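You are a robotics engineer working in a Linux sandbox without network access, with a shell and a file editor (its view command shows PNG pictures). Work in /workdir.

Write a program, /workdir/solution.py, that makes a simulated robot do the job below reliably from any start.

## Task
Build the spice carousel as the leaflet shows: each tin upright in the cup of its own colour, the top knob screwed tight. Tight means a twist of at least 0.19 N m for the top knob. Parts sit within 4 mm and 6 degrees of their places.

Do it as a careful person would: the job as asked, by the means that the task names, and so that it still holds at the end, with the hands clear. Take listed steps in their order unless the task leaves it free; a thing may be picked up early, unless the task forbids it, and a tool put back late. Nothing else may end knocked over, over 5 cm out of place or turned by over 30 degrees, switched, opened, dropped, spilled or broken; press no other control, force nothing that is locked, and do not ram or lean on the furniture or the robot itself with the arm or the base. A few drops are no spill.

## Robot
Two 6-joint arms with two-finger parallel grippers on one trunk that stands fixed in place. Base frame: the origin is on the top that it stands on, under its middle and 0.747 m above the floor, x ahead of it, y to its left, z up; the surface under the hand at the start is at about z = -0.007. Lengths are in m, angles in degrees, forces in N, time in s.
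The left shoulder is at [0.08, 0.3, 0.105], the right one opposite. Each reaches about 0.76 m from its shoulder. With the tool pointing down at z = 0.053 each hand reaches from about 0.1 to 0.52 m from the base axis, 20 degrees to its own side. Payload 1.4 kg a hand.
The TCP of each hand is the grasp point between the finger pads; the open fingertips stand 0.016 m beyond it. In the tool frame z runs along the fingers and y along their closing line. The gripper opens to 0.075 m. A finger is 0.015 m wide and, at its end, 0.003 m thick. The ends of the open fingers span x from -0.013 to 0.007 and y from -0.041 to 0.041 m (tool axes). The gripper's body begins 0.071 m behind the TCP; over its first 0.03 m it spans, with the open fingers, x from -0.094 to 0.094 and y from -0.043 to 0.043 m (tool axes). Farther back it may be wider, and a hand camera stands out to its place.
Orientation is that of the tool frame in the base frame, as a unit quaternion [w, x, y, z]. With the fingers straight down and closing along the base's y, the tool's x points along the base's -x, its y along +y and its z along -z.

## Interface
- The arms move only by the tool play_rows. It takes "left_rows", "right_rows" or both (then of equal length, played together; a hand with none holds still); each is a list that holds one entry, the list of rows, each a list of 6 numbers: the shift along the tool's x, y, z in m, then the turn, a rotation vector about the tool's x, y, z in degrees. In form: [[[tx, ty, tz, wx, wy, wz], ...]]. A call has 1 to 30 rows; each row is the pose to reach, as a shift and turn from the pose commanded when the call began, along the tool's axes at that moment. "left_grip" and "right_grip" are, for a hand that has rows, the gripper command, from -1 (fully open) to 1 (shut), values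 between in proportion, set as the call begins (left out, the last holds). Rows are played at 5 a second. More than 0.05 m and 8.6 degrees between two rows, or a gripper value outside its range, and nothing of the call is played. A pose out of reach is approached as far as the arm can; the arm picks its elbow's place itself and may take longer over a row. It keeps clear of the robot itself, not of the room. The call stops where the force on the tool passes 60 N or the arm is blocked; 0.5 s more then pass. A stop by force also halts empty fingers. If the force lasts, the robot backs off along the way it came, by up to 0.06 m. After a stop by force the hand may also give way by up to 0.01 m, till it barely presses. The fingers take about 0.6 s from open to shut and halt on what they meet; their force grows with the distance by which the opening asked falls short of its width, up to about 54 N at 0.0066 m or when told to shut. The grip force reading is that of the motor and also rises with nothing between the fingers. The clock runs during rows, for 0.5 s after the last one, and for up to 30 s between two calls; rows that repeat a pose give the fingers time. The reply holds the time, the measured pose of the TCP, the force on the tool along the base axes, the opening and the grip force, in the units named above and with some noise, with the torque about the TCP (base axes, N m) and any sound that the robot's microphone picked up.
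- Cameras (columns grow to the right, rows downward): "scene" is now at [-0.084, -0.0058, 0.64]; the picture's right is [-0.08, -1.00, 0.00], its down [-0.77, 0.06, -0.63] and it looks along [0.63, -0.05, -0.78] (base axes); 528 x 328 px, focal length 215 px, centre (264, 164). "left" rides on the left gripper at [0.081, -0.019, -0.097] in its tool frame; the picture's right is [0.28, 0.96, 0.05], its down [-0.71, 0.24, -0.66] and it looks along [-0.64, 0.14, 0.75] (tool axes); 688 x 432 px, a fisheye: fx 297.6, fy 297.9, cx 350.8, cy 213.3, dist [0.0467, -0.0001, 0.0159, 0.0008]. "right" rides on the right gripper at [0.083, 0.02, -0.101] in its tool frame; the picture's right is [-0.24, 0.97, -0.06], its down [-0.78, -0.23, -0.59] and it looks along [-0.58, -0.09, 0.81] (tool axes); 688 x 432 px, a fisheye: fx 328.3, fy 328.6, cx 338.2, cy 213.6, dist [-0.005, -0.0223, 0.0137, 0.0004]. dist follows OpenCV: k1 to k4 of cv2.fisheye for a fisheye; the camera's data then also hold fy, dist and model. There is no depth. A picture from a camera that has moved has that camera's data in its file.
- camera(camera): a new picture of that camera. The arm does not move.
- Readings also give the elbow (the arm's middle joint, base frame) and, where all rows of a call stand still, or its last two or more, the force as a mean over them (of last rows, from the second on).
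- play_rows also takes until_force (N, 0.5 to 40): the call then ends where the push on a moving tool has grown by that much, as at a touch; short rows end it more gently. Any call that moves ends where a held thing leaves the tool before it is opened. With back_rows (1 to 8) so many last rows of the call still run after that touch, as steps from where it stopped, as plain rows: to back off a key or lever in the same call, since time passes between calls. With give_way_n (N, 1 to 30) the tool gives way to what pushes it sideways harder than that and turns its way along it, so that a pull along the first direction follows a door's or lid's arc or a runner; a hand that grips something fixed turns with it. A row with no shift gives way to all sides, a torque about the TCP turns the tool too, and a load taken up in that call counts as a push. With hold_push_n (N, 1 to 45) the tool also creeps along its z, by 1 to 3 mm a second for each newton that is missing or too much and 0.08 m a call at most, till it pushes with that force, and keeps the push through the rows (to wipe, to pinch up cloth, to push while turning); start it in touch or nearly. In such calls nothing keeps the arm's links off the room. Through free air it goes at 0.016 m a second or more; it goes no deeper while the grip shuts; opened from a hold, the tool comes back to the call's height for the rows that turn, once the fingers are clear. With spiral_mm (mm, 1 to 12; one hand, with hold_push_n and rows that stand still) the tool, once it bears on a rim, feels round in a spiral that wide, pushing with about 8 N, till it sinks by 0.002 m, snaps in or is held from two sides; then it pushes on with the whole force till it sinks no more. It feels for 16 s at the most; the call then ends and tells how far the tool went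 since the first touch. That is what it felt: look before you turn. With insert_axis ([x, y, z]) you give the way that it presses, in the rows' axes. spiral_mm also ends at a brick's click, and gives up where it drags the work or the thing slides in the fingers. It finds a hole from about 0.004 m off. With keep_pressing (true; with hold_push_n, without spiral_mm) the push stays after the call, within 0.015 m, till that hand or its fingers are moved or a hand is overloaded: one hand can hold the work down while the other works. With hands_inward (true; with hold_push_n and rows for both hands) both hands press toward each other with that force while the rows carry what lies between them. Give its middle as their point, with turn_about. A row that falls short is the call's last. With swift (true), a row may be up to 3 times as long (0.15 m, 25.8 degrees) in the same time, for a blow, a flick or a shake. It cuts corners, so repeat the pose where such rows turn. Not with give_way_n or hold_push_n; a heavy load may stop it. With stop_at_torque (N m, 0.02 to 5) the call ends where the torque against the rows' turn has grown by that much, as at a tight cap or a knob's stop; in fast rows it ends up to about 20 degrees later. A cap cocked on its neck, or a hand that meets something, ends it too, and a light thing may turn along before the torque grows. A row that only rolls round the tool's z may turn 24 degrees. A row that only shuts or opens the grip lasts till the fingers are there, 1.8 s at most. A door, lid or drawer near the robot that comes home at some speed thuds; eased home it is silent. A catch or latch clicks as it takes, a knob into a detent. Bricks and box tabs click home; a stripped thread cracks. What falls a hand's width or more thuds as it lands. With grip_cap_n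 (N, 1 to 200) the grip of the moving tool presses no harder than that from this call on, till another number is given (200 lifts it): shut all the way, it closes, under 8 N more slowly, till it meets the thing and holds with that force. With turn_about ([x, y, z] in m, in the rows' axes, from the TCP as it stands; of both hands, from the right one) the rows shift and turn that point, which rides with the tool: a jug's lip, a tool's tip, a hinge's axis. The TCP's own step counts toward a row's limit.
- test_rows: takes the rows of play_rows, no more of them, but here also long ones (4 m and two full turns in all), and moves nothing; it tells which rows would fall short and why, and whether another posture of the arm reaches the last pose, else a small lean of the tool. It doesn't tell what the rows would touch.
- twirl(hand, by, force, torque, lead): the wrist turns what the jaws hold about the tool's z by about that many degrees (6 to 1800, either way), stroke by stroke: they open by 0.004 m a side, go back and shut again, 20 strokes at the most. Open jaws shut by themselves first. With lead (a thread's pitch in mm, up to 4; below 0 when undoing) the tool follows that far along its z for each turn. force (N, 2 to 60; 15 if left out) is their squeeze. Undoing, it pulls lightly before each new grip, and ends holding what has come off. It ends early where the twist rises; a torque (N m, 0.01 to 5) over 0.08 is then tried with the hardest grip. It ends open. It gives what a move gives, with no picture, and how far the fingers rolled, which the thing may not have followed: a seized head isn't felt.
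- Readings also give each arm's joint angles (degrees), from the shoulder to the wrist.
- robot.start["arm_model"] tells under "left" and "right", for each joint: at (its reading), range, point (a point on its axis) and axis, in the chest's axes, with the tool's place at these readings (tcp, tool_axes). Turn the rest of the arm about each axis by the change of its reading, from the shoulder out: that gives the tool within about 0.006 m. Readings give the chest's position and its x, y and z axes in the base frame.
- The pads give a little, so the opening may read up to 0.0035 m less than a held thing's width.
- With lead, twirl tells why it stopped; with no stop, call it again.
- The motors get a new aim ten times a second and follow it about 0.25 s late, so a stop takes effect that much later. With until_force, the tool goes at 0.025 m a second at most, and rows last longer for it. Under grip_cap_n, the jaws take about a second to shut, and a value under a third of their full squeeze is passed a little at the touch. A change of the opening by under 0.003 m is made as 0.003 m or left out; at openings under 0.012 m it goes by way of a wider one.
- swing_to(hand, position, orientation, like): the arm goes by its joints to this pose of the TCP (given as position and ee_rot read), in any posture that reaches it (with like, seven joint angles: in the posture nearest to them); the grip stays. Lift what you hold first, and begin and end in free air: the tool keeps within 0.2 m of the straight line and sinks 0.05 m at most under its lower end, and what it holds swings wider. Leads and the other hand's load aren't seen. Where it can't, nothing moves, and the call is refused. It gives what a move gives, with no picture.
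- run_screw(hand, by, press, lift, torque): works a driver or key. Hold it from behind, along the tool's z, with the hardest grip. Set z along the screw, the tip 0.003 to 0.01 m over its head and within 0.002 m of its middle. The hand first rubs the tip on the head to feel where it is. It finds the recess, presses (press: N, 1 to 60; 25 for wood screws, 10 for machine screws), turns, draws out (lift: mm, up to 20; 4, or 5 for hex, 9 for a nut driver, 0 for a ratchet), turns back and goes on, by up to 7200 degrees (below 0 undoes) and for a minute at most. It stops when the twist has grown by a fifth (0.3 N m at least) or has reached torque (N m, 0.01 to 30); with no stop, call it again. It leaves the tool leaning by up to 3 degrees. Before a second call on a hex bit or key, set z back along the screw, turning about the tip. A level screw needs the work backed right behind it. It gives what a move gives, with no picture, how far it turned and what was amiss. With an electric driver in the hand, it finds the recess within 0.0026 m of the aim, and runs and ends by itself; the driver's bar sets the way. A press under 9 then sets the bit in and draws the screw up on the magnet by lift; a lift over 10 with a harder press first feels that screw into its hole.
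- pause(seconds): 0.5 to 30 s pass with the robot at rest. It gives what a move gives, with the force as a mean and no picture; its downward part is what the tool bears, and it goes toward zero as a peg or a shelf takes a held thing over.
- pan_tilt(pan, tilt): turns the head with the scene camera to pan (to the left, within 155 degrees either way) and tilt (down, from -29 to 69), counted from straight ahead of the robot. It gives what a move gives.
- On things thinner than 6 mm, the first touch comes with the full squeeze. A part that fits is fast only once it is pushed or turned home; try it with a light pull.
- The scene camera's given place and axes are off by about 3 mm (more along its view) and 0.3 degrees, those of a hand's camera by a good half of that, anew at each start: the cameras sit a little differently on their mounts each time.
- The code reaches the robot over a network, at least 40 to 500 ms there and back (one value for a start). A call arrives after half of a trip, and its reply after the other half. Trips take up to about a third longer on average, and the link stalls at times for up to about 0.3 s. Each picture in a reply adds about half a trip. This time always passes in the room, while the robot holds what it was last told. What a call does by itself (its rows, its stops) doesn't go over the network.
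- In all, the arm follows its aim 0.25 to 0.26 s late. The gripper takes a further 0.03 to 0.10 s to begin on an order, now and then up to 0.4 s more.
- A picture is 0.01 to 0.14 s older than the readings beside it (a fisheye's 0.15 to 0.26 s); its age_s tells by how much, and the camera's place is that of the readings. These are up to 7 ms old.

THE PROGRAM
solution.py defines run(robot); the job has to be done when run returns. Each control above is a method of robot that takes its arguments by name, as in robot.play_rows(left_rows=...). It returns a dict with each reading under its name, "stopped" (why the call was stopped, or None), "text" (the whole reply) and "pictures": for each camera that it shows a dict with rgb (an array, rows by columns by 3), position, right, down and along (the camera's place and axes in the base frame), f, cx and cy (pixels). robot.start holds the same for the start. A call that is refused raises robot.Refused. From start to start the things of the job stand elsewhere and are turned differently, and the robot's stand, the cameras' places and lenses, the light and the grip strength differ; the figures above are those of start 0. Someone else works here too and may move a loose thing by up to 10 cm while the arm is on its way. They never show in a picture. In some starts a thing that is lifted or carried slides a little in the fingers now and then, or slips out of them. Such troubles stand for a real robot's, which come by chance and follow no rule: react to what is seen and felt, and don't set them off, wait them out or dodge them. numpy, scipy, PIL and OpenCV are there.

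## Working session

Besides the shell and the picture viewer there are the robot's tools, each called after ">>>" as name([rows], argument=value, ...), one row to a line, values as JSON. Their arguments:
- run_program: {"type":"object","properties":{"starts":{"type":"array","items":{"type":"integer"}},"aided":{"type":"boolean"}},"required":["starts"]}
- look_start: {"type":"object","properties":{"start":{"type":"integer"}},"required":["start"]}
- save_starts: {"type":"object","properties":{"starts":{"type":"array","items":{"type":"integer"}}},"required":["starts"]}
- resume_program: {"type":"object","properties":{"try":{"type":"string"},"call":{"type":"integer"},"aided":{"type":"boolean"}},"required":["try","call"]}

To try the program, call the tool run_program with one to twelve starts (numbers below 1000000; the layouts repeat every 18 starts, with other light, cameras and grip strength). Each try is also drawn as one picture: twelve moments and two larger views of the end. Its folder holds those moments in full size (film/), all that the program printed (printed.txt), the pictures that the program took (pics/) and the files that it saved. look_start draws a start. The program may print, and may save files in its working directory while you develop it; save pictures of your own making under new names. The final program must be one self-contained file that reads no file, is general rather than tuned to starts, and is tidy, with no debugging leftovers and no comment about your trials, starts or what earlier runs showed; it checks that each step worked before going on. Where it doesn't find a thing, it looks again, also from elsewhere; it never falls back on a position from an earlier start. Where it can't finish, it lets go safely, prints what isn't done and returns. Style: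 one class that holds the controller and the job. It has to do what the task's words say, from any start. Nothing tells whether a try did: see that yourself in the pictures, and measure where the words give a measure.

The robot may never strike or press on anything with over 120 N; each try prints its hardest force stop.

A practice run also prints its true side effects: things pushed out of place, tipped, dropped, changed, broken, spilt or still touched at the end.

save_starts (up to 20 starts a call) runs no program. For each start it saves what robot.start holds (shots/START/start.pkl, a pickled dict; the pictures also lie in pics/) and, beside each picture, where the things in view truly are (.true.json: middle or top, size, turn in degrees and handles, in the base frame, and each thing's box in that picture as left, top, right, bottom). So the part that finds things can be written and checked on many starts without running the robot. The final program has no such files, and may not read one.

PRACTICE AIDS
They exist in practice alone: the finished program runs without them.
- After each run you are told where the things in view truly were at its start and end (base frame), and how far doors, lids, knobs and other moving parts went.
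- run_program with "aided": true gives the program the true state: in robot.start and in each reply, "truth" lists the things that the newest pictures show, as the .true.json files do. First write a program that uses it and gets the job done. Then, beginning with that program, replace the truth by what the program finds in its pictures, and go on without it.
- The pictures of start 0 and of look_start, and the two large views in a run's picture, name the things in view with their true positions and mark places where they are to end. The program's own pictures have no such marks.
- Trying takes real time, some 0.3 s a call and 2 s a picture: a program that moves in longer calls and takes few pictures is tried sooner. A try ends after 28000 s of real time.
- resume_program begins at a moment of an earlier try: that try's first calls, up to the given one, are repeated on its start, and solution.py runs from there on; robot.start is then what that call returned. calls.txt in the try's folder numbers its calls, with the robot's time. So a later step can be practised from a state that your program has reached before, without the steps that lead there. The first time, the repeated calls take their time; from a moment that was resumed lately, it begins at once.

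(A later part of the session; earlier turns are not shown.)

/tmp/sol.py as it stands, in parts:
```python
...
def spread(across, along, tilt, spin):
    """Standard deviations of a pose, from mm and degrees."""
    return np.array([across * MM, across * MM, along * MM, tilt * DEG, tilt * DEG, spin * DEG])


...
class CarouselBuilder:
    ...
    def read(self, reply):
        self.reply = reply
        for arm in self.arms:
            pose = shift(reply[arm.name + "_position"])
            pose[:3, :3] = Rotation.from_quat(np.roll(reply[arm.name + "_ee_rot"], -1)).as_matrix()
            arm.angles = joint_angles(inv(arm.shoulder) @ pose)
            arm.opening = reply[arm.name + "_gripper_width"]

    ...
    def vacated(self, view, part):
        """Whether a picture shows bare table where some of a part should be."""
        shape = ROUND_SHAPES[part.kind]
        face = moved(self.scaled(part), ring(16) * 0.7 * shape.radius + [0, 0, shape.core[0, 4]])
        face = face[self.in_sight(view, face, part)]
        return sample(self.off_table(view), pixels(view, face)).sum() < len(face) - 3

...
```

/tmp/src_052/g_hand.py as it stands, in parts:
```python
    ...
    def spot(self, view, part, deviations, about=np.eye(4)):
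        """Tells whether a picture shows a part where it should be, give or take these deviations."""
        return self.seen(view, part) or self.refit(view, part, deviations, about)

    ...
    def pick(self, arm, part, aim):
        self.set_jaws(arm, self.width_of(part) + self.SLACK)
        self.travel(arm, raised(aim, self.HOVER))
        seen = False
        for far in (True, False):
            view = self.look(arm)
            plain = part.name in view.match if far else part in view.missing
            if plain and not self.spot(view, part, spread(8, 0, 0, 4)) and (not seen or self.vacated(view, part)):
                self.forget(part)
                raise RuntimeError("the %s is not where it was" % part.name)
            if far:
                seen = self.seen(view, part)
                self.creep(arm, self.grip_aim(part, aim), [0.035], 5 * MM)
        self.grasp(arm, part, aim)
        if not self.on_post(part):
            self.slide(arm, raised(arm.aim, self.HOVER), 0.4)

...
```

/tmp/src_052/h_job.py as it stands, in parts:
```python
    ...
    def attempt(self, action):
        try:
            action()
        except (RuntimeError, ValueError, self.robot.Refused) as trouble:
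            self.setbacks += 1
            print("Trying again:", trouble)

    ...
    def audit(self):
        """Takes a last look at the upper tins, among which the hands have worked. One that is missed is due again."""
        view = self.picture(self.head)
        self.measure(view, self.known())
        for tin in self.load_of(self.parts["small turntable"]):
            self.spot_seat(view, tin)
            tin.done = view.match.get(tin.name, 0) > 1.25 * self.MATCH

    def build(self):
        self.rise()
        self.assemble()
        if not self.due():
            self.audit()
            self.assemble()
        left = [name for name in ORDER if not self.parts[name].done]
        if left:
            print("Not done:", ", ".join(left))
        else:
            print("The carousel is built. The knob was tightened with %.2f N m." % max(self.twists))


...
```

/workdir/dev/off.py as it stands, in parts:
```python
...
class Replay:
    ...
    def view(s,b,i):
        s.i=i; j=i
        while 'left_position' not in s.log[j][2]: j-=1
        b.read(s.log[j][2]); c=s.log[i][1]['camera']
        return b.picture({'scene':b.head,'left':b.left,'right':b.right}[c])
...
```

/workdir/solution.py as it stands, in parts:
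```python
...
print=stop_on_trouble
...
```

```bash
cd /workdir && python - <<'E'
s=open('src/g_hand.py').read()
old='''            if plain and not self.spot(view, part, spread(8, 0, 0, 4)) and (not seen or self.vacated(view, part)):
'''
new='''            faint = seen and view.match.get(part.name, 0) > 0.75 * self.MATCH and not self.vacated(view, part)
            if plain and not self.spot(view, part, spread(8, 0, 0, 4)) and not faint:
'''
assert old in s or new in s
open('src/g_hand.py','w').write(s.replace(old,new))
E
awk '$1>=425 && $1<=545 || /Trying|HEARD/' runs/052_start169/out.txt | grep -v "inspect" | cut -c1-190
```

```text
Trying again: the paprika is not where it was
!! HEARD thud
Trying again: stopped in row 6 (left hand): the held thing left the tool; the commanded pose is now the measured one
Trying again: the garlic is not in the hand
 425  776   spot garlic 0.73 #103 E(-1.2 0.4 0.4)t0 off(-0.9 -0.9 -0.1)1.0
 426  777 STEP spacer size 1.058 cpu 40
 426  777  pick left spacer (288 -151 46)(-70 46 0)
 431  785   spot spacer 0.87 #105 E(-1.1 1.5 0.7)t0 
 437  794   held w (-0.9) lag (-1.1 0.6 -10.7)
 437  794 STEP spacer size 1.058 cpu 40
 437  794  insert left spacer (231 169 114)(-60 46 0)
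 441  801   spot spacer 0.77 #108 E(0.1 0.9 0.8)t0 (-2 -0 45)(-0 51 1)
 441  801   together left base False 0.41
 441  801   together left base False 0.41
 444  805   creep 3 lag (-0.2 0.2 0.7) TRUE(-1.0 2.0)t5
 444  805    h (151.2) depth (-4.7) lag (-0.2 0.2 0.7) F [-0.3, 0.7, 0.6] (232 170 251)t5 (233 168 108)t0
 445  807    h (137.5) depth (9.0) lag (-0.6 0.8 0.5) F [-0.1, -0.4, 0.1] (232 170 238)t5 (233 168 108)t0
 446  809    h (132.9) depth (13.6) lag (-0.8 0.2 7.2) F [0.0, 1.1, 3.8] (232 170 234)t7 (233 167 108)t0
 446  809    wiggle (0.0 2.5) 0
 447  815    h (132.8) depth (13.7) lag (-1.0 -0.2 7.1) F [-0.6, 0.5, 2.3] (231 169 234)t7 (233 167 108)t0
 447  815    wiggle (0.0 4.0) 0
 448  820    h (132.2) depth (14.3) lag (-0.3 -0.7 6.5) F [-1.0, 2.6, 2.5] (231 169 234)t7 (233 167 108)t0
 448  820    wiggle (0.0 5.5) 0
 449  826    h (132.8) depth (13.7) lag (-0.4 -0.9 7.1) F [-1.7, 0.7, 3.2] (232 169 234)t7 (233 167 108)t0
 450  828    h (132.0) depth (14.5) lag (-0.7 -1.1 11.1) F [-2.4, 3.3, 5.0] (231 169 234)t8 (233 167 108)t0
 450  828    wiggle (-7.2 0.0) 3
 451  833    h (132.5) depth (14.0) lag (0.0 -1.6 4.5) F [0.9, 0.9, 4.3] (232 169 234)t6 (233 167 108)t0
 451  833    wiggle (-1.5 2.0) 6
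 452  839    h (119.4) depth (27.1) lag (-0.2 -1.4 -10.0) F [1.6, -2.4, 0.3] (232 169 220)t3 (232 168 108)t0
 452  839    wiggle (24.6 0.0) 6
 453  845    h (94.0) depth (52.5) lag (-4.7 -0.6 -10.9) F [1.1, -1.9, 1.8] (226 170 194)t1 (226 170 108)t0
 454  846    h (98.7) depth (47.8) lag (-4.2 -0.3 5.2) F [-0.5, -0.4, 1.8] (226 170 199)t1 (226 170 108)t0
 458  854   lean (231 172 208)(-90 50 1) (0.0)
 458  854    h (92.1) depth (54.4) lag (-3.8 -1.4 -1.4) F [-1.7, -0.4, -0.2] (227 170 192)t1 (226 170 108)t0
 459  855    h (85.3) depth (61.2) lag (-3.7 -1.5 0.8) F [-0.2, -0.6, 0.2] (227 170 185)t1 (227 170 108)t0
 460  856    h (77.3) depth (69.2) lag (-3.7 -1.0 1.8) F [-0.5, -0.1, 0.4] (227 170 177)t1 (227 170 108)t0
 461  857    h (67.6) depth (78.9) lag (-3.9 -0.9 1.1) F [-0.3, 0.3, 0.3] (227 170 167)t0 (227 170 108)t0
 462  859    h (58.8) depth (87.7) lag (-3.9 -1.4 1.3) F [-0.8, 0.8, 0.4] (227 170 159)t0 (227 170 108)t0
 463  860    h (49.6) depth (96.9) lag (-3.7 -1.1 1.1) F [0.2, 0.2, 0.3] (227 170 149)t0 (227 170 108)t0
 464  861    h (40.6) depth (105.9) lag (-3.4 -1.0 1.1) F [1.3, 0.8, -0.2] (227 170 140)t0 (227 170 108)t0
 465  862    h (31.4) depth (115.1) lag (-3.9 -0.9 0.9) F [-0.8, 1.0, 1.0] (227 170 131)t0 (227 170 108)t0
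 466  864    h (22.4) depth (124.1) lag (-3.9 -0.9 0.9) F [-0.9, -0.5, -0.7] (227 170 122)t0 (227 170 108)t0
 467  865    h (13.3) depth (133.2) lag (-3.8 -1.0 0.8) F [0.0, 0.8, -0.4] (227 170 113)t0 (227 170 108)t0
 468  866    h (5.4) depth (141.1) lag (-3.9 -1.2 1.9) F [-0.2, -0.4, 0.3] (227 170 105)t0 (227 170 108)t0
 469  867    h (-0.6) depth (147.1) lag (-4.0 -1.2 3.3) F [-0.8, 2.3, 3.4] (227 170 100)t0 (227 170 108)t0
 472  870   together left base True 0.13
 472  870   spot spacer 0.73 #109 E(-0.4 1.3 0.2)t0 off(-0.1 0.0 -0.4)0.5
 474  876 STEP small turntable size 1.058 cpu 42
 478  880   base E(-0.6 1.0 0.5)t0 size 1.058
 482  886   base E(-0.7 0.9 0.6)t0 size 1.058
 482  886 STEP small turntable size 1.058 cpu 44
 482  886  pick left small turntable (397 420 42)(0 42 0)
 487  897   spot small  0.83 #115 E(-0.7 -0.4 1.0)t0 
 493  906   held w (-0.9) lag (-3.3 -1.7 -7.7)
 493  906 STEP small turntable size 1.058 cpu 45
 493  906  insert left small turntable (226 171 171)(-50 42 -0)
 497  912   spot small  0.69 #118 E(-0.5 0.2 0.5)t0 (-1 0 42)(-0 42 0)
 501  917   creep 4 lag (0.4 -0.3 -0.5) TRUE(0.0 1.0)t1
 501  917    h (90.8) depth (-3.5) lag (0.4 -0.3 -0.5) F [1.6, -0.3, 0.2] (227 171 250)t1 (227 170 108)t0
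 502  919    h (77.8) depth (9.4) lag (0.5 0.1 0.1) F [0.2, 0.3, -0.1] (227 171 237)t1 (227 170 108)t0
 503  921    h (73.9) depth (13.4) lag (0.5 -0.2 7.4) F [-2.0, -0.1, 3.4] (227 170 234)t2 (227 170 108)t0
 503  921    wiggle (0.0 2.5) 0
 504  926    h (73.8) depth (13.5) lag (0.2 -1.1 7.3) F [-1.1, 1.5, 4.4] (227 170 234)t3 (227 170 108)t0
 504  926    wiggle (0.0 4.0) 0
 505  932    h (73.9) depth (13.4) lag (0.3 -1.2 7.4) F [0.2, 1.0, 2.5] (227 170 234)t3 (227 170 108)t0
 505  932    wiggle (0.0 5.5) 0
 506  938    h (73.8) depth (13.4) lag (0.4 -1.5 7.4) F [-1.6, 2.1, 3.4] (227 169 234)t3 (227 170 108)t0
 507  939    h (72.2) depth (15.0) lag (0.5 -1.6 10.4) F [-0.7, 2.3, 5.6] (227 170 234)t4 (227 170 108)t0
 507  939    wiggle (-5.8 0.0) 3
 508  945    h (72.5) depth (14.8) lag (0.7 -1.6 4.9) F [0.0, 1.5, 6.1] (227 170 234)t2 (227 170 108)t0
 508  945    wiggle (-1.9 0.0) 6
 509  951    h (71.5) depth (15.7) lag (0.3 -1.9 2.1) F [0.0, 0.8, 7.2] (227 170 234)t2 (227 170 108)t0
 509  951    wiggle (0.9 2.0) 9
 510  956    h (70.9) depth (16.3) lag (-0.7 -2.0 2.4) F [-0.5, 2.4, 11.2] (227 170 234)t2 (227 170 108)t0
 510  956    wiggle (0.6 4.0) 12
 511  962    h (69.9) depth (17.3) lag (-1.9 -1.9 2.0) F [0.8, 1.0, 14.7] (227 169 234)t2 (227 170 108)t0
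 511  962    wiggle (1.0 6.0) 15
 512  968    h (42.8) depth (44.5) lag (-8.8 9.4 -24.3) F [2.7, -2.2, 2.3] (221 181 204)t2 (220 181 108)t0
 512  968    wiggle (39.3 0.0) 12
 513  974    h (2.1) depth (85.1) lag (-9.1 9.8 -25.6) F [2.9, 0.7, 0.6] (220 181 162)t1 (220 181 108)t0
 514  976    h (-0.9) depth (88.2) lag (-5.6 9.4 -5.4) F [-1.5, 1.6, 2.7] (220 181 159)t0 (220 181 108)t0
 514  976   lean (226 172 175)(-50 42 0) (0.0)
 517  979   together left base False 0.36
 517  979   together left base True 0.49
 517  979   spot small  0.72 #119 E(-0.3 0.3 0.2)t0 off(-0.7 0.5 0.1)0.2
 518  981 STEP cumin size 1.058 cpu 46
 518  981  pick left cumin (161 -25 43)(-70 30 0)
 523  988   spot cumin 0.84 #121 E(-0.1 0.9 0.4)t0 
 529  997   held w (-0.5) lag (-0.5 3.2 -8.0)
 529  997 STEP cumin size 1.057 cpu 47
 529  997  insert left cumin (217 128 178)(-80 30 -0)
 533 1001   spot cumin 0.65 #124 E(0.0 -0.7 0.3)t0 (-2 -0 43)(-0 29 0)
 536 1005   creep 3 lag (0.2 0.3 -0.3) TRUE(0.8 1.9)t1
 536 1005    h (16.1) depth (-3.7) lag (0.2 0.3 -0.3) F [0.8, -1.4, -0.3] (218 129 181)t1 (220 181 108)t0
 537 1007    h (2.5) depth (9.9) lag (0.7 -0.7 -0.4) F [0.1, 0.1, 1.9] (219 128 168)t1 (220 181 108)t0
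 540 1010   spot cumin 0.72 #125 E(-0.4 0.3 0.0)t1 off(-0.1 -0.6 -0.2)0.3
 541 1012 STEP pepper size 1.057 cpu 48
 541 1012  pick left pepper (278 347 43)(-20 46 0)
```

```bash
cd /workdir && python - <<'E'
s=open('src/h_job.py').read()
s=s.replace("            self.audit()\n","            self.attempt(self.audit)\n")
open('src/h_job.py','w').write(s)
E
cat src/[a-w]_*.py > solution.py && python -m py_compile solution.py && awk 'length>120' solution.py; wc -l solution.py; grep -n "print\|open(\|pickle\|truth" solution.py; python - <<'E'
import ast,re
s=open('/workdir/solution.py').read(); t=ast.parse(s)
names=[n.name for n in ast.walk(t) if isinstance(n,ast.FunctionDef)]+[x.id for n in ast.walk(t) if isinstance(n,ast.Assign) for g in n.targets for x in ast.walk(g) if isinstance(x,ast.Name)]
print('unused:',[n for n in set(names) if len(re.findall(r'\b%s\b'%n,s))<2])
E
rm -rf /tmp/src_053; cp -r src /tmp/src_053
```

```text
1927 solution.py
1888:            print("Trying again:", trouble)
1921:            print("Not done:", ", ".join(left))
1923:            print("The carousel is built. The knob was tightened with %.2f N m." % max(self.twists))
unused: ['__init__', 'run']
```

>>> run_program(starts=[174,175,176,177,178,179,180,181,182,183,184,185])

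```text
start 174: the program ran to its end; ended at 1711 s after 813 calls; force stops 0; side effects: none; picture: runs/053_start174/film.png
truly, at the start (base frame, m): carousel base middle [0.291, 0.127, 0.101], turned -102.0 degrees; ball race middle [0.393, -0.251, 0.004], turned -5.0 degrees; paprika tin middle [0.369, -0.028, 0.026], turned -94.0 degrees; turmeric tin middle [0.247, -0.344, 0.026], turned -15.0 degrees; oregano tin middle [0.434, -0.048, 0.026], turned 104.0 degrees; cinnamon tin middle [0.205, -0.188, 0.026], turned 16.0 degrees; poppy tin middle [0.42, 0.02, 0.026], turned -86.0 degrees; garlic tin middle [0.291, 0.313, 0.026], turned 152.0 degrees; large turntable middle [0.32, 0.542, 0.016], turned -108.0 degrees; cumin tin middle [0.459, 0.129, 0.026], turned 56.0 degrees; sumac tin middle [0.16, 0.17, 0.026], turned -54.0 degrees; pepper tin middle [0.199, -0.023, 0.026], turned -99.0 degrees; ginger tin middle [0.325, -0.167, 0.026], turned 18.0 degrees; small turntable middle [0.421, 0.326, 0.026], turned -78.0 degrees; spacer column middle [0.386, -0.188, 0.026], turned 160.0 degrees; brass collar middle [0.278, 0.012, 0.004], turned 174.0 degrees
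truly, at the end (base frame, m): paprika tin middle [0.218, 0.106, 0.062], turned -165.0 degrees; turmeric tin middle [0.272, 0.053, 0.062], turned 25.0 degrees; poppy tin middle [0.31, 0.199, 0.062], turned -65.0 degrees; garlic tin middle [0.236, 0.179, 0.062], turned -178.0 degrees; large turntable middle [0.291, 0.126, 0.047], turned 166.0 degrees; cumin tin middle [0.307, 0.078, 0.155], turned 66.0 degrees; sumac tin middle [0.34, 0.141, 0.155], turned -24.0 degrees; pepper tin middle [0.275, 0.175, 0.155], turned -70.0 degrees; ginger tin middle [0.241, 0.111, 0.155], turned 19.0 degrees; small turntable middle [0.291, 0.126, 0.15], turned -117.0 degrees; brass collar middle [0.291, 0.127, 0.184], turned -177.0 degrees; top knob middle [0.291, 0.126, 0.21], turned -54.0 degrees
Trying again: the collar is not where it was
The carousel is built. The knob was tightened with 0.40 N m.

start 175: the program ran to its end; ended at 1562 s after 730 calls; force stops 0; side effects: none; picture: runs/053_start175/film.png
truly, at the start (base frame, m): carousel base middle [0.336, 0.189, 0.089], turned -111.0 degrees; ball race middle [0.219, 0.283, 0.0], turned 0.0 degrees; paprika tin middle [0.153, -0.266, 0.02], turned 151.0 degrees; turmeric tin middle [0.351, -0.1, 0.02], turned 97.0 degrees; oregano tin middle [0.44, -0.034, 0.02], turned 84.0 degrees; cinnamon tin middle [0.235, 0.387, 0.02], turned -7.0 degrees; poppy tin middle [0.27, 0.023, 0.02], turned 117.0 degrees; garlic tin middle [0.427, 0.032, 0.02], turned 58.0 degrees; large turntable middle [0.478, 0.529, 0.011], turned 70.0 degrees; cumin tin middle [0.358, 0.01, 0.02], turned -110.0 degrees; sumac tin middle [0.428, -0.115, 0.02], turned -167.0 degrees; pepper tin middle [0.492, 0.141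, 0.02], turned 74.0 degrees; ginger tin middle [0.209, 0.144, 0.02], turned 36.0 degrees; small turntable middle [0.459, 0.319, 0.021], turned -106.0 degrees; spacer column middle [0.176, -0.023, 0.021], turned 30.0 degrees; brass collar middle [0.493, 0.22, 0.0], turned -65.0 degrees
truly, at the end (base frame, m): turmeric tin middle [0.322, 0.258, 0.054], turned 78.0 degrees; oregano tin middle [0.269, 0.214, 0.054], turned 85.0 degrees; cinnamon tin middle [0.28, 0.145, 0.054], turned -126.0 degrees; poppy tin middle [0.344, 0.121, 0.054], turned 139.0 degrees; large turntable middle [0.333, 0.19, 0.039], turned 9.0 degrees; cumin tin middle [0.348, 0.146, 0.139], turned -111.0 degrees; sumac tin middle [0.378, 0.205, 0.139], turned -98.0 degrees; pepper tin middle [0.317, 0.234, 0.139], turned 14.0 degrees; ginger tin middle [0.288, 0.174, 0.139], turned 32.0 degrees; small turntable middle [0.333, 0.19, 0.134], turned -116.0 degrees; brass collar middle [0.333, 0.19, 0.165], turned -45.0 degrees; top knob middle [0.333, 0.19, 0.189], turned -166.0 degrees
Trying again: something has been moved
The carousel is built. The knob was tightened with 0.41 N m.

start 176: the program ran to its end; ended at 1415 s after 779 calls; force stops 0; side effects: none; picture: runs/053_start176/film.png
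truly, at the start (base frame, m): carousel base middle [0.276, 0.157, 0.102], turned -77.0 degrees; ball race middle [0.095, 0.171, 0.003], turned 152.0 degrees; paprika tin middle [0.446, 0.124, 0.025], turned -160.0 degrees; turmeric tin middle [0.221, -0.074, 0.025], turned -44.0 degrees; oregano tin middle [0.284, -0.188, 0.025], turned -102.0 degrees; cinnamon tin middle [0.097, 0.082, 0.025], turned 71.0 degrees; poppy tin middle [0.424, -0.172, 0.025], turned 160.0 degrees; garlic tin middle [0.218, 0.05, 0.025], turned -54.0 degrees; large turntable middle [0.225, 0.494, 0.015], turned 15.0 degrees; cumin tin middle [0.337, -0.049, 0.025], turned 176.0 degrees; sumac tin middle [0.396, 0.246, 0.025], turned -96.0 degrees; pepper tin middle [0.452, 0.054, 0.025], turned 171.0 degrees; ginger tin middle [0.456, -0.033, 0.025], turned 4.0 degrees; small turntable middle [0.439, 0.417, 0.026], turned 99.0 degrees; spacer column middle [0.26, 0.294, 0.026], turned -38.0 degrees; brass collar middle [0.4, 0.108, 0.003], turned -166.0 degrees
truly, at the end (base frame, m): cinnamon tin middle [0.221, 0.211, 0.062], turned 175.0 degrees; poppy tin middle [0.202, 0.136, 0.062], turned -131.0 degrees; garlic tin middle [0.256, 0.083, 0.062], turned -9.0 degrees; large turntable middle [0.276, 0.157, 0.046], turned -75.0 degrees; cumin tin middle [0.272, 0.208, 0.157], turned 157.0 degrees; sumac tin middle [0.223, 0.152, 0.157], turned 155.0 degrees; pepper tin middle [0.28, 0.105, 0.157], turned 114.0 degrees; ginger tin middle [0.329, 0.161, 0.157], turned 45.0 degrees; small turntable middle [0.276, 0.157, 0.151], turned 50.0 degrees; brass collar middle [0.277, 0.157, 0.186], turned 124.0 degrees; top knob middle [0.276, 0.157, 0.213], turned -81.0 degrees
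The carousel is built. The knob was tightened with 0.50 N m.

start 177: the program ran to its end; ended at 1471 s after 730 calls; force stops 0; side effects: none; picture: runs/053_start177/film.png
truly, at the start (base frame, m): carousel base middle [0.241, 0.351, 0.092], turned -81.0 degrees; ball race middle [0.411, 0.178, -0.002], turned -125.0 degrees; paprika tin middle [0.25, -0.078, 0.019], turned 21.0 degrees; turmeric tin middle [0.04, -0.131, 0.019], turned -62.0 degrees; oregano tin middle [0.394, -0.094, 0.019], turned -81.0 degrees; cinnamon tin middle [0.324, 0.028, 0.019], turned 60.0 degrees; poppy tin middle [0.208, 0.189, 0.019], turned 68.0 degrees; garlic tin middle [0.464, 0.044, 0.019], turned 141.0 degrees; large turntable middle [0.376, 0.57, 0.01], turned 163.0 degrees; cumin tin middle [0.456, -0.184, 0.019], turned 60.0 degrees; sumac tin middle [0.229, -0.305, 0.019], turned -10.0 degrees; pepper tin middle [0.241, 0.084, 0.019], turned 7.0 degrees; ginger tin middle [0.381, -0.162, 0.019], turned 152.0 degrees; small turntable middle [0.464, 0.31, 0.019], turned -112.0 degrees; spacer column middle [0.212, 0.024, 0.019], turned 120.0 degrees; brass collar middle [0.399, 0.099, -0.002], turned -178.0 degrees
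truly, at the end (base frame, m): paprika tin middle [0.236, 0.33, 0.054], turned 129.0 degrees; turmeric tin middle [0.297, 0.29, 0.054], turned 34.0 degrees; oregano tin middle [0.363, 0.322, 0.054], turned 35.0 degrees; garlic tin middle [0.24, 0.404, 0.054], turned -133.0 degrees; large turntable middle [0.302, 0.363, 0.039], turned 177.0 degrees; cumin tin middle [0.349, 0.346, 0.144], turned 94.0 degrees; sumac tin middle [0.321, 0.41, 0.144], turned 125.0 degrees; pepper tin middle [0.257, 0.382, 0.144], turned 51.0 degrees; ginger tin middle [0.284, 0.318, 0.144], turned -92.0 degrees; small turntable middle [0.302, 0.364, 0.139], turned -67.0 degrees; brass collar middle [0.302, 0.364, 0.172], turned -122.0 degrees; top knob middle [0.302, 0.363, 0.197], turned -14.0 degrees
The carousel is built. The knob was tightened with 0.44 N m.

start 178: the program ran to its end; ended at 1638 s after 841 calls; force stops 0; side effects: none; picture: runs/053_start178/film.png
truly, at the start (base frame, m): carousel base middle [0.312, 0.181, 0.088], turned -97.0 degrees; ball race middle [0.196, 0.317, -0.004], turned -86.0 degrees; paprika tin middle [0.462, 0.045, 0.017], turned -177.0 degrees; turmeric tin middle [0.126, 0.01, 0.017], turned 33.0 degrees; oregano tin middle [0.477, 0.274, 0.017], turned -173.0 degrees; cinnamon tin middle [0.241, -0.005, 0.017], turned -6.0 degrees; poppy tin middle [0.225, -0.218, 0.017], turned -123.0 degrees; garlic tin middle [0.276, -0.12, 0.017], turned 118.0 degrees; large turntable middle [0.156, 0.5, 0.008], turned -89.0 degrees; cumin tin middle [0.37, -0.285, 0.017], turned -139.0 degrees; sumac tin middle [0.323, -0.017, 0.017], turned -150.0 degrees; pepper tin middle [0.46, 0.139, 0.017], turned -78.0 degrees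; ginger tin middle [0.155, 0.148, 0.017], turned 132.0 degrees; small turntable middle [0.376, 0.41, 0.017], turned -91.0 degrees; spacer column middle [0.207, 0.068, 0.017], turned 132.0 degrees; brass collar middle [0.479, -0.011, -0.004], turned 17.0 degrees
truly, at the end (base frame, m): paprika tin middle [0.263, 0.216, 0.051], turned -157.0 degrees; turmeric tin middle [0.266, 0.144, 0.051], turned 23.0 degrees; oregano tin middle [0.329, 0.111, 0.051], turned -174.0 degrees; garlic tin middle [0.321, 0.255, 0.051], turned 178.0 degrees; large turntable middle [0.325, 0.183, 0.036], turned 123.0 degrees; cumin tin middle [0.326, 0.135, 0.139], turned -74.0 degrees; sumac tin middle [0.374, 0.183, 0.139], turned -100.0 degrees; pepper tin middle [0.325, 0.232, 0.139], turned -174.0 degrees; ginger tin middle [0.277, 0.183, 0.139], turned 159.0 degrees; small turntable middle [0.325, 0.183, 0.134], turned -135.0 degrees; brass collar middle [0.325, 0.183, 0.166], turned 3.0 degrees; top knob middle [0.325, 0.183, 0.191], turned 19.0 degrees
Trying again: the hand can't get to the ball race
Trying again: there is no free way for the left hand
Trying again: something has been moved
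Trying again: something has been moved
Trying again: the sumac can't be seen in the hand
The carousel is built. The knob was tightened with 0.42 N m.

start 179: the program ran to its end; ended at 1811 s after 845 calls; force stops 0; side effects: none; picture: runs/053_start179/film.png
truly, at the start (base frame, m): carousel base middle [0.171, 0.121, 0.097], turned 161.0 degrees; ball race middle [0.462, 0.069, -0.002], turned 26.0 degrees; paprika tin middle [0.375, 0.071, 0.02], turned 31.0 degrees; turmeric tin middle [0.26, -0.33, 0.02], turned 138.0 degrees; oregano tin middle [0.048, -0.149, 0.02], turned -84.0 degrees; cinnamon tin middle [0.263, -0.017, 0.02], turned -5.0 degrees; poppy tin middle [0.507, -0.256, 0.02], turned -63.0 degrees; garlic tin middle [0.303, -0.12, 0.02], turned 85.0 degrees; large turntable middle [0.207, 0.509, 0.011], turned 65.0 degrees; cumin tin middle [0.399, -0.155, 0.02], turned -33.0 degrees; sumac tin middle [0.185, -0.257, 0.02], turned 143.0 degrees; pepper tin middle [0.374, -0.069, 0.02], turned -143.0 degrees; ginger tin middle [0.237, -0.104, 0.02], turned -108.0 degrees; small turntable middle [0.4, 0.24, 0.021], turned -108.0 degrees; spacer column middle [0.194, -0.02, 0.021], turned -120.0 degrees; brass collar middle [0.528, -0.125, -0.002], turned 36.0 degrees
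truly, at the end (base frame, m): paprika tin middle [0.194, 0.048, 0.057], turned 16.0 degrees; oregano tin middle [0.222, 0.178, 0.057], turned -71.0 degrees; cinnamon tin middle [0.148, 0.193, 0.057], turned 58.0 degrees; poppy tin middle [0.096, 0.138, 0.057], turned 20.0 degrees; garlic tin middle [0.119, 0.064, 0.057], turned 178.0 degrees; large turntable middle [0.171, 0.121, 0.041], turned -102.0 degrees; cumin tin middle [0.134, 0.083, 0.151], turned 17.0 degrees; sumac tin middle [0.208, 0.084, 0.151], turned -178.0 degrees; pepper tin middle [0.206, 0.159, 0.151], turned -163.0 degrees; ginger tin middle [0.132, 0.157, 0.151], turned -98.0 degrees; small turntable middle [0.171, 0.121, 0.145], turned -179.0 degrees; brass collar middle [0.171, 0.121, 0.18], turned 87.0 degrees; top knob middle [0.171, 0.121, 0.206], turned 19.0 degrees
The carousel is built. The knob was tightened with 0.49 N m.

start 180: the program ran to its end; ended at 2437 s after 1115 calls; force stops 0; side effects: none; picture: runs/053_start180/film.png
truly, at the start (base frame, m): carousel base middle [0.385, 0.194, 0.095], turned -108.0 degrees; ball race middle [0.099, 0.143, -0.001], turned -8.0 degrees; paprika tin middle [0.22, -0.112, 0.021], turned 116.0 degrees; turmeric tin middle [0.138, 0.063, 0.021], turned 134.0 degrees; oregano tin middle [0.288, -0.291, 0.021], turned -60.0 degrees; cinnamon tin middle [0.465, 0.016, 0.021], turned 67.0 degrees; poppy tin middle [0.38, -0.016, 0.021], turned 176.0 degrees; garlic tin middle [0.333, -0.195, 0.021], turned 26.0 degrees; large turntable middle [0.411, 0.57, 0.011], turned 119.0 degrees; cumin tin middle [0.48, 0.106, 0.021], turned 108.0 degrees; sumac tin middle [0.459, -0.138, 0.021], turned -69.0 degrees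; pepper tin middle [0.227, 0.146, 0.021], turned 146.0 degrees; ginger tin middle [0.325, 0.079, 0.021], turned 144.0 degrees; small turntable middle [0.478, 0.339, 0.021], turned -92.0 degrees; spacer column middle [0.295, -0.071, 0.021], turned 151.0 degrees; brass collar middle [0.346, -0.096, -0.001], turned 178.0 degrees
truly, at the end (base frame, m): paprika tin middle [0.376, 0.264, 0.056], turned 180.0 degrees; turmeric tin middle [0.309, 0.234, 0.056], turned 176.0 degrees; oregano tin middle [0.301, 0.159, 0.056], turned -79.0 degrees; cinnamon tin middle [0.363, 0.116, 0.056], turned 103.0 degrees; large turntable middle [0.369, 0.19, 0.041], turned 55.0 degrees; cumin tin middle [0.378, 0.141, 0.148], turned 85.0 degrees; sumac tin middle [0.419, 0.2, 0.148], turned 6.0 degrees; pepper tin middle [0.359, 0.241, 0.148], turned -162.0 degrees; ginger tin middle [0.319, 0.181, 0.148], turned -72.0 degrees; small turntable middle [0.369, 0.19, 0.142], turned -124.0 degrees; brass collar middle [0.369, 0.19, 0.176], turned -171.0 degrees; top knob middle [0.369, 0.19, 0.202], turned 165.0 degrees
Trying again: stopped in row 24 (left hand): the held thing left the tool; the commanded pose is now the measured one
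Trying again: the knob is not in the hand
Trying again: not all parts can be found
Trying again: stopped in row 8 (left hand): the held thing left the tool; the commanded pose is now the measured one
Trying again: the knob is not in the hand
Trying again: stopped in row 8 (left hand): the held thing left the tool; the commanded pose is now the measured one
Trying again: the knob is not in the hand
Trying again: stopped in row 5 (left hand): the held thing left the tool; the commanded pose is now the measured one
Trying again: the knob is not in the hand
The carousel is built. The knob was tightened with 0.34 N m.

start 181: the program ran to its end; ended at 1820 s after 948 calls; force stops 0; side effects: none; picture: runs/053_start181/film.png
truly, at the start (base frame, m): carousel base middle [0.284, 0.168, 0.097], turned -93.0 degrees; ball race middle [0.469, 0.22, -0.003], turned -26.0 degrees; paprika tin middle [0.433, -0.02, 0.019], turned -55.0 degrees; turmeric tin middle [0.255, -0.047, 0.019], turned -97.0 degrees; oregano tin middle [0.493, -0.056, 0.019], turned -48.0 degrees; cinnamon tin middle [0.393, -0.103, 0.019], turned -137.0 degrees; poppy tin middle [0.29, -0.247, 0.019], turned -95.0 degrees; garlic tin middle [0.152, 0.215, 0.019], turned -1.0 degrees; large turntable middle [0.161, 0.553, 0.009], turned -177.0 degrees; cumin tin middle [0.534, -0.263, 0.019], turned 16.0 degrees; sumac tin middle [0.31, -0.38, 0.019], turned -111.0 degrees; pepper tin middle [0.488, 0.082, 0.019], turned -127.0 degrees; ginger tin middle [0.136, 0.128, 0.019], turned 92.0 degrees; small turntable middle [0.431, 0.358, 0.02], turned -107.0 degrees; spacer column middle [0.203, -0.146, 0.02], turned 117.0 degrees; brass collar middle [0.364, 0.036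, -0.003], turned -143.0 degrees
truly, at the end (base frame, m): paprika tin middle [0.261, 0.242, 0.057], turned -16.0 degrees; turmeric tin middle [0.207, 0.186, 0.057], turned -76.0 degrees; oregano tin middle [0.23, 0.112, 0.057], turned 41.0 degrees; cinnamon tin middle [0.305, 0.093, 0.057], turned -136.0 degrees; large turntable middle [0.283, 0.168, 0.041], turned 77.0 degrees; cumin tin middle [0.271, 0.116, 0.153], turned 76.0 degrees; sumac tin middle [0.336, 0.156, 0.153], turned -30.0 degrees; pepper tin middle [0.296, 0.221, 0.153], turned 163.0 degrees; ginger tin middle [0.231, 0.18, 0.153], turned 82.0 degrees; small turntable middle [0.284, 0.168, 0.147], turned -148.0 degrees; brass collar middle [0.284, 0.168, 0.183], turned 117.0 degrees; top knob middle [0.283, 0.168, 0.21], turned -69.0 degrees
Trying again: stopped in row 7 (left hand): the held thing left the tool; the commanded pose is now the measured one
Trying again: the large turntable is not in the hand
Trying again: stopped in row 8 (right hand): the held thing left the tool; the commanded pose is now the measured one
Trying again: the poppy is not in the hand
The carousel is built. The knob was tightened with 0.56 N m.

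start 182: the program ran to its end; ended at 1667 s after 889 calls; force stops 0; side effects: none; picture: runs/053_start182/film.png
truly, at the start (base frame, m): carousel base middle [0.326, 0.165, 0.096], turned -75.0 degrees; paprika tin middle [0.389, -0.085, 0.02], turned 47.0 degrees; turmeric tin middle [0.396, 0.051, 0.02], turned 82.0 degrees; oregano tin middle [0.313, 0.002, 0.02], turned 18.0 degrees; cinnamon tin middle [0.306, -0.358, 0.02], turned -129.0 degrees; poppy tin middle [0.222, -0.049, 0.02], turned -39.0 degrees; garlic tin middle [0.555, -0.15, 0.02], turned 161.0 degrees; large turntable middle [0.303, 0.607, 0.011], turned -172.0 degrees; cumin tin middle [0.111, 0.01, 0.02], turned -36.0 degrees; sumac tin middle [0.25, -0.117, 0.02], turned 59.0 degrees; pepper tin middle [0.11, -0.151, 0.02], turned 19.0 degrees; ginger tin middle [0.474, -0.262, 0.02], turned -118.0 degrees; small turntable middle [0.405, 0.362, 0.021], turned -77.0 degrees; spacer column middle [0.457, -0.192, 0.021], turned -61.0 degrees; brass collar middle [0.464, -0.07, -0.001], turned -91.0 degrees; top knob middle [0.356, -0.169, 0.01], turned -63.0 degrees
truly, at the end (base frame, m): paprika tin middle [0.262, 0.207, 0.057], turned 139.0 degrees; turmeric tin middle [0.257, 0.132, 0.057], turned 86.0 degrees; oregano tin middle [0.32, 0.089, 0.057], turned 60.0 degrees; garlic tin middle [0.33, 0.241, 0.057], turned 170.0 degrees; large turntable middle [0.325, 0.165, 0.041], turned 116.0 degrees; cumin tin middle [0.342, 0.117, 0.15], turned 35.0 degrees; sumac tin middle [0.374, 0.182, 0.15], turned 148.0 degrees; pepper tin middle [0.309, 0.214, 0.15], turned 69.0 degrees; ginger tin middle [0.277, 0.148, 0.15], turned -89.0 degrees; small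 turntable middle [0.326, 0.165, 0.144], turned -117.0 degrees; brass collar middle [0.326, 0.165, 0.179], turned -71.0 degrees; top knob middle [0.326, 0.165, 0.205], turned 85.0 degrees
Trying again: no hand can reach the ball race
Trying again: no hand can reach the ball race
Trying again: a pose was out of reach
Trying again: the ball race is not where it was
The carousel is built. The knob was tightened with 0.43 N m.

start 183: the program ran to its end; ended at 1520 s after 788 calls; force stops 0; side effects: none; picture: runs/053_start183/film.png
truly, at the start (base frame, m): carousel base middle [0.227, 0.171, 0.093], turned -30.0 degrees; ball race middle [0.359, 0.007, 0.002], turned -15.0 degrees; paprika tin middle [0.532, -0.203, 0.022], turned -21.0 degrees; turmeric tin middle [0.489, -0.279, 0.022], turned -132.0 degrees; oregano tin middle [0.367, 0.067, 0.022], turned -75.0 degrees; cinnamon tin middle [0.455, 0.003, 0.022], turned 67.0 degrees; poppy tin middle [0.4, -0.175, 0.022], turned 127.0 degrees; garlic tin middle [0.164, -0.453, 0.022], turned -42.0 degrees; large turntable middle [0.274, 0.438, 0.013], turned -114.0 degrees; cumin tin middle [0.366, -0.281, 0.022], turned 57.0 degrees; sumac tin middle [0.144, 0.011, 0.022], turned 52.0 degrees; pepper tin middle [0.208, -0.253, 0.022], turned 95.0 degrees; ginger tin middle [0.434, -0.108, 0.022], turned -7.0 degrees; small turntable middle [0.417, 0.222, 0.023], turned -84.0 degrees; spacer column middle [0.486, -0.099, 0.023], turned -87.0 degrees; brass collar middle [0.21, -0.168, 0.002], turned 163.0 degrees
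truly, at the end (base frame, m): paprika tin middle [0.163, 0.203, 0.056], turned 37.0 degrees; turmeric tin middle [0.167, 0.132, 0.056], turned -83.0 degrees; oregano tin middle [0.23, 0.1, 0.056], turned -155.0 degrees; garlic tin middle [0.223, 0.243, 0.056], turned 98.0 degrees; large turntable middle [0.226, 0.171, 0.042], turned 123.0 degrees; cumin tin middle [0.236, 0.124, 0.144], turned 134.0 degrees; sumac tin middle [0.274, 0.181, 0.144], turned 130.0 degrees; pepper tin middle [0.216, 0.218, 0.144], turned 113.0 degrees; ginger tin middle [0.178, 0.161, 0.144], turned -6.0 degrees; small turntable middle [0.226, 0.171, 0.139], turned -123.0 degrees; brass collar middle [0.226, 0.171, 0.171], turned 124.0 degrees; top knob middle [0.226, 0.171, 0.195], turned 113.0 degrees
The carousel is built. The knob was tightened with 0.47 N m.

start 184: the program ran to its end; ended at 1614 s after 874 calls; force stops 0; side effects: none; picture: runs/053_start184/film.png
truly, at the start (base frame, m): carousel base middle [0.305, 0.115, 0.096], turned -90.0 degrees; ball race middle [0.191, 0.282, 0.004], turned 55.0 degrees; paprika tin middle [0.201, -0.359, 0.024], turned 139.0 degrees; turmeric tin middle [0.424, -0.133, 0.024], turned -13.0 degrees; oregano tin middle [0.149, 0.005, 0.024], turned -15.0 degrees; cinnamon tin middle [0.326, -0.005, 0.024], turned 77.0 degrees; poppy tin middle [0.339, -0.239, 0.024], turned 109.0 degrees; garlic tin middle [0.426, 0.013, 0.024], turned 44.0 degrees; large turntable middle [0.241, 0.54, 0.015], turned 79.0 degrees; cumin tin middle [0.471, -0.199, 0.024], turned -45.0 degrees; sumac tin middle [0.18, 0.1, 0.024], turned 63.0 degrees; pepper tin middle [0.489, -0.055, 0.024], turned -10.0 degrees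; ginger tin middle [0.25, -0.067, 0.024], turned -168.0 degrees; small turntable middle [0.425, 0.281, 0.025], turned -77.0 degrees; spacer column middle [0.237, -0.179, 0.025], turned 25.0 degrees; brass collar middle [0.429, 0.158, 0.004], turned -48.0 degrees
truly, at the end (base frame, m): turmeric tin middle [0.309, 0.187, 0.059], turned -24.0 degrees; oregano tin middle [0.244, 0.155, 0.059], turned -33.0 degrees; cinnamon tin middle [0.239, 0.084, 0.059], turned 66.0 degrees; poppy tin middle [0.298, 0.044, 0.059], turned 143.0 degrees; large turntable middle [0.304, 0.115, 0.044], turned -4.0 degrees; cumin tin middle [0.318, 0.069, 0.146], turned 26.0 degrees; sumac tin middle [0.35, 0.129, 0.146], turned 142.0 degrees; pepper tin middle [0.289, 0.162, 0.146], turned 53.0 degrees; ginger tin middle [0.256, 0.1, 0.146], turned -108.0 degrees; small turntable middle [0.304, 0.115, 0.141], turned -118.0 degrees; brass collar middle [0.304, 0.114, 0.174], turned 161.0 degrees; top knob middle [0.304, 0.115, 0.198], turned 4.0 degrees
Trying again: stopped in row 8 (right hand): the held thing left the tool; the commanded pose is now the measured one
Trying again: the ball race is not in the hand
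The carousel is built. The knob was tightened with 0.48 N m.

start 185: the program ran to its end; ended at 1656 s after 781 calls; force stops 0; side effects: none; picture: runs/053_start185/film.png
truly, at the start (base frame, m): carousel base middle [0.177, 0.093, 0.095], turned 135.0 degrees; ball race middle [0.482, 0.056, 0.0], turned -156.0 degrees; paprika tin middle [0.38, -0.253, 0.021], turned 10.0 degrees; turmeric tin middle [0.182, -0.471, 0.021], turned -47.0 degrees; oregano tin middle [0.37, -0.163, 0.021], turned 121.0 degrees; cinnamon tin middle [0.291, -0.15, 0.021], turned -83.0 degrees; poppy tin middle [0.276, -0.223, 0.021], turned 53.0 degrees; garlic tin middle [0.176, -0.075, 0.021], turned 95.0 degrees; large turntable middle [0.362, 0.428, 0.012], turned -166.0 degrees; cumin tin middle [0.549, -0.266, 0.021], turned 136.0 degrees; sumac tin middle [0.416, -0.395, 0.021], turned -142.0 degrees; pepper tin middle [0.467, -0.116, 0.021], turned 129.0 degrees; ginger tin middle [0.159, -0.23, 0.021], turned 25.0 degrees; small turntable middle [0.438, 0.183, 0.022], turned -98.0 degrees; spacer column middle [0.322, -0.09, 0.022], turned 92.0 degrees; brass collar middle [0.312, -0.002, 0.0], turned 18.0 degrees
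truly, at the end (base frame, m): carousel base middle [0.177, 0.093, 0.095], turned 134.0 degrees; paprika tin middle [0.106, 0.069, 0.057], turned 99.0 degrees; turmeric tin middle [0.162, 0.02, 0.057], turned 6.0 degrees; poppy tin middle [0.192, 0.165, 0.057], turned 143.0 degrees; garlic tin middle [0.121, 0.143, 0.057], turned 85.0 degrees; large turntable middle [0.177, 0.093, 0.041], turned 169.0 degrees; cumin tin middle [0.191, 0.044, 0.148], turned -174.0 degrees; sumac tin middle [0.224, 0.108, 0.148], turned -102.0 degrees; pepper tin middle [0.162, 0.142, 0.148], turned -171.0 degrees; ginger tin middle [0.127, 0.079, 0.148], turned 75.0 degrees; small turntable middle [0.176, 0.093, 0.143], turned -118.0 degrees; brass collar middle [0.177, 0.093, 0.176], turned 96.0 degrees; top knob middle [0.177, 0.093, 0.202], turned 64.0 degrees
The carousel is built. The knob was tightened with 0.43 N m.
```

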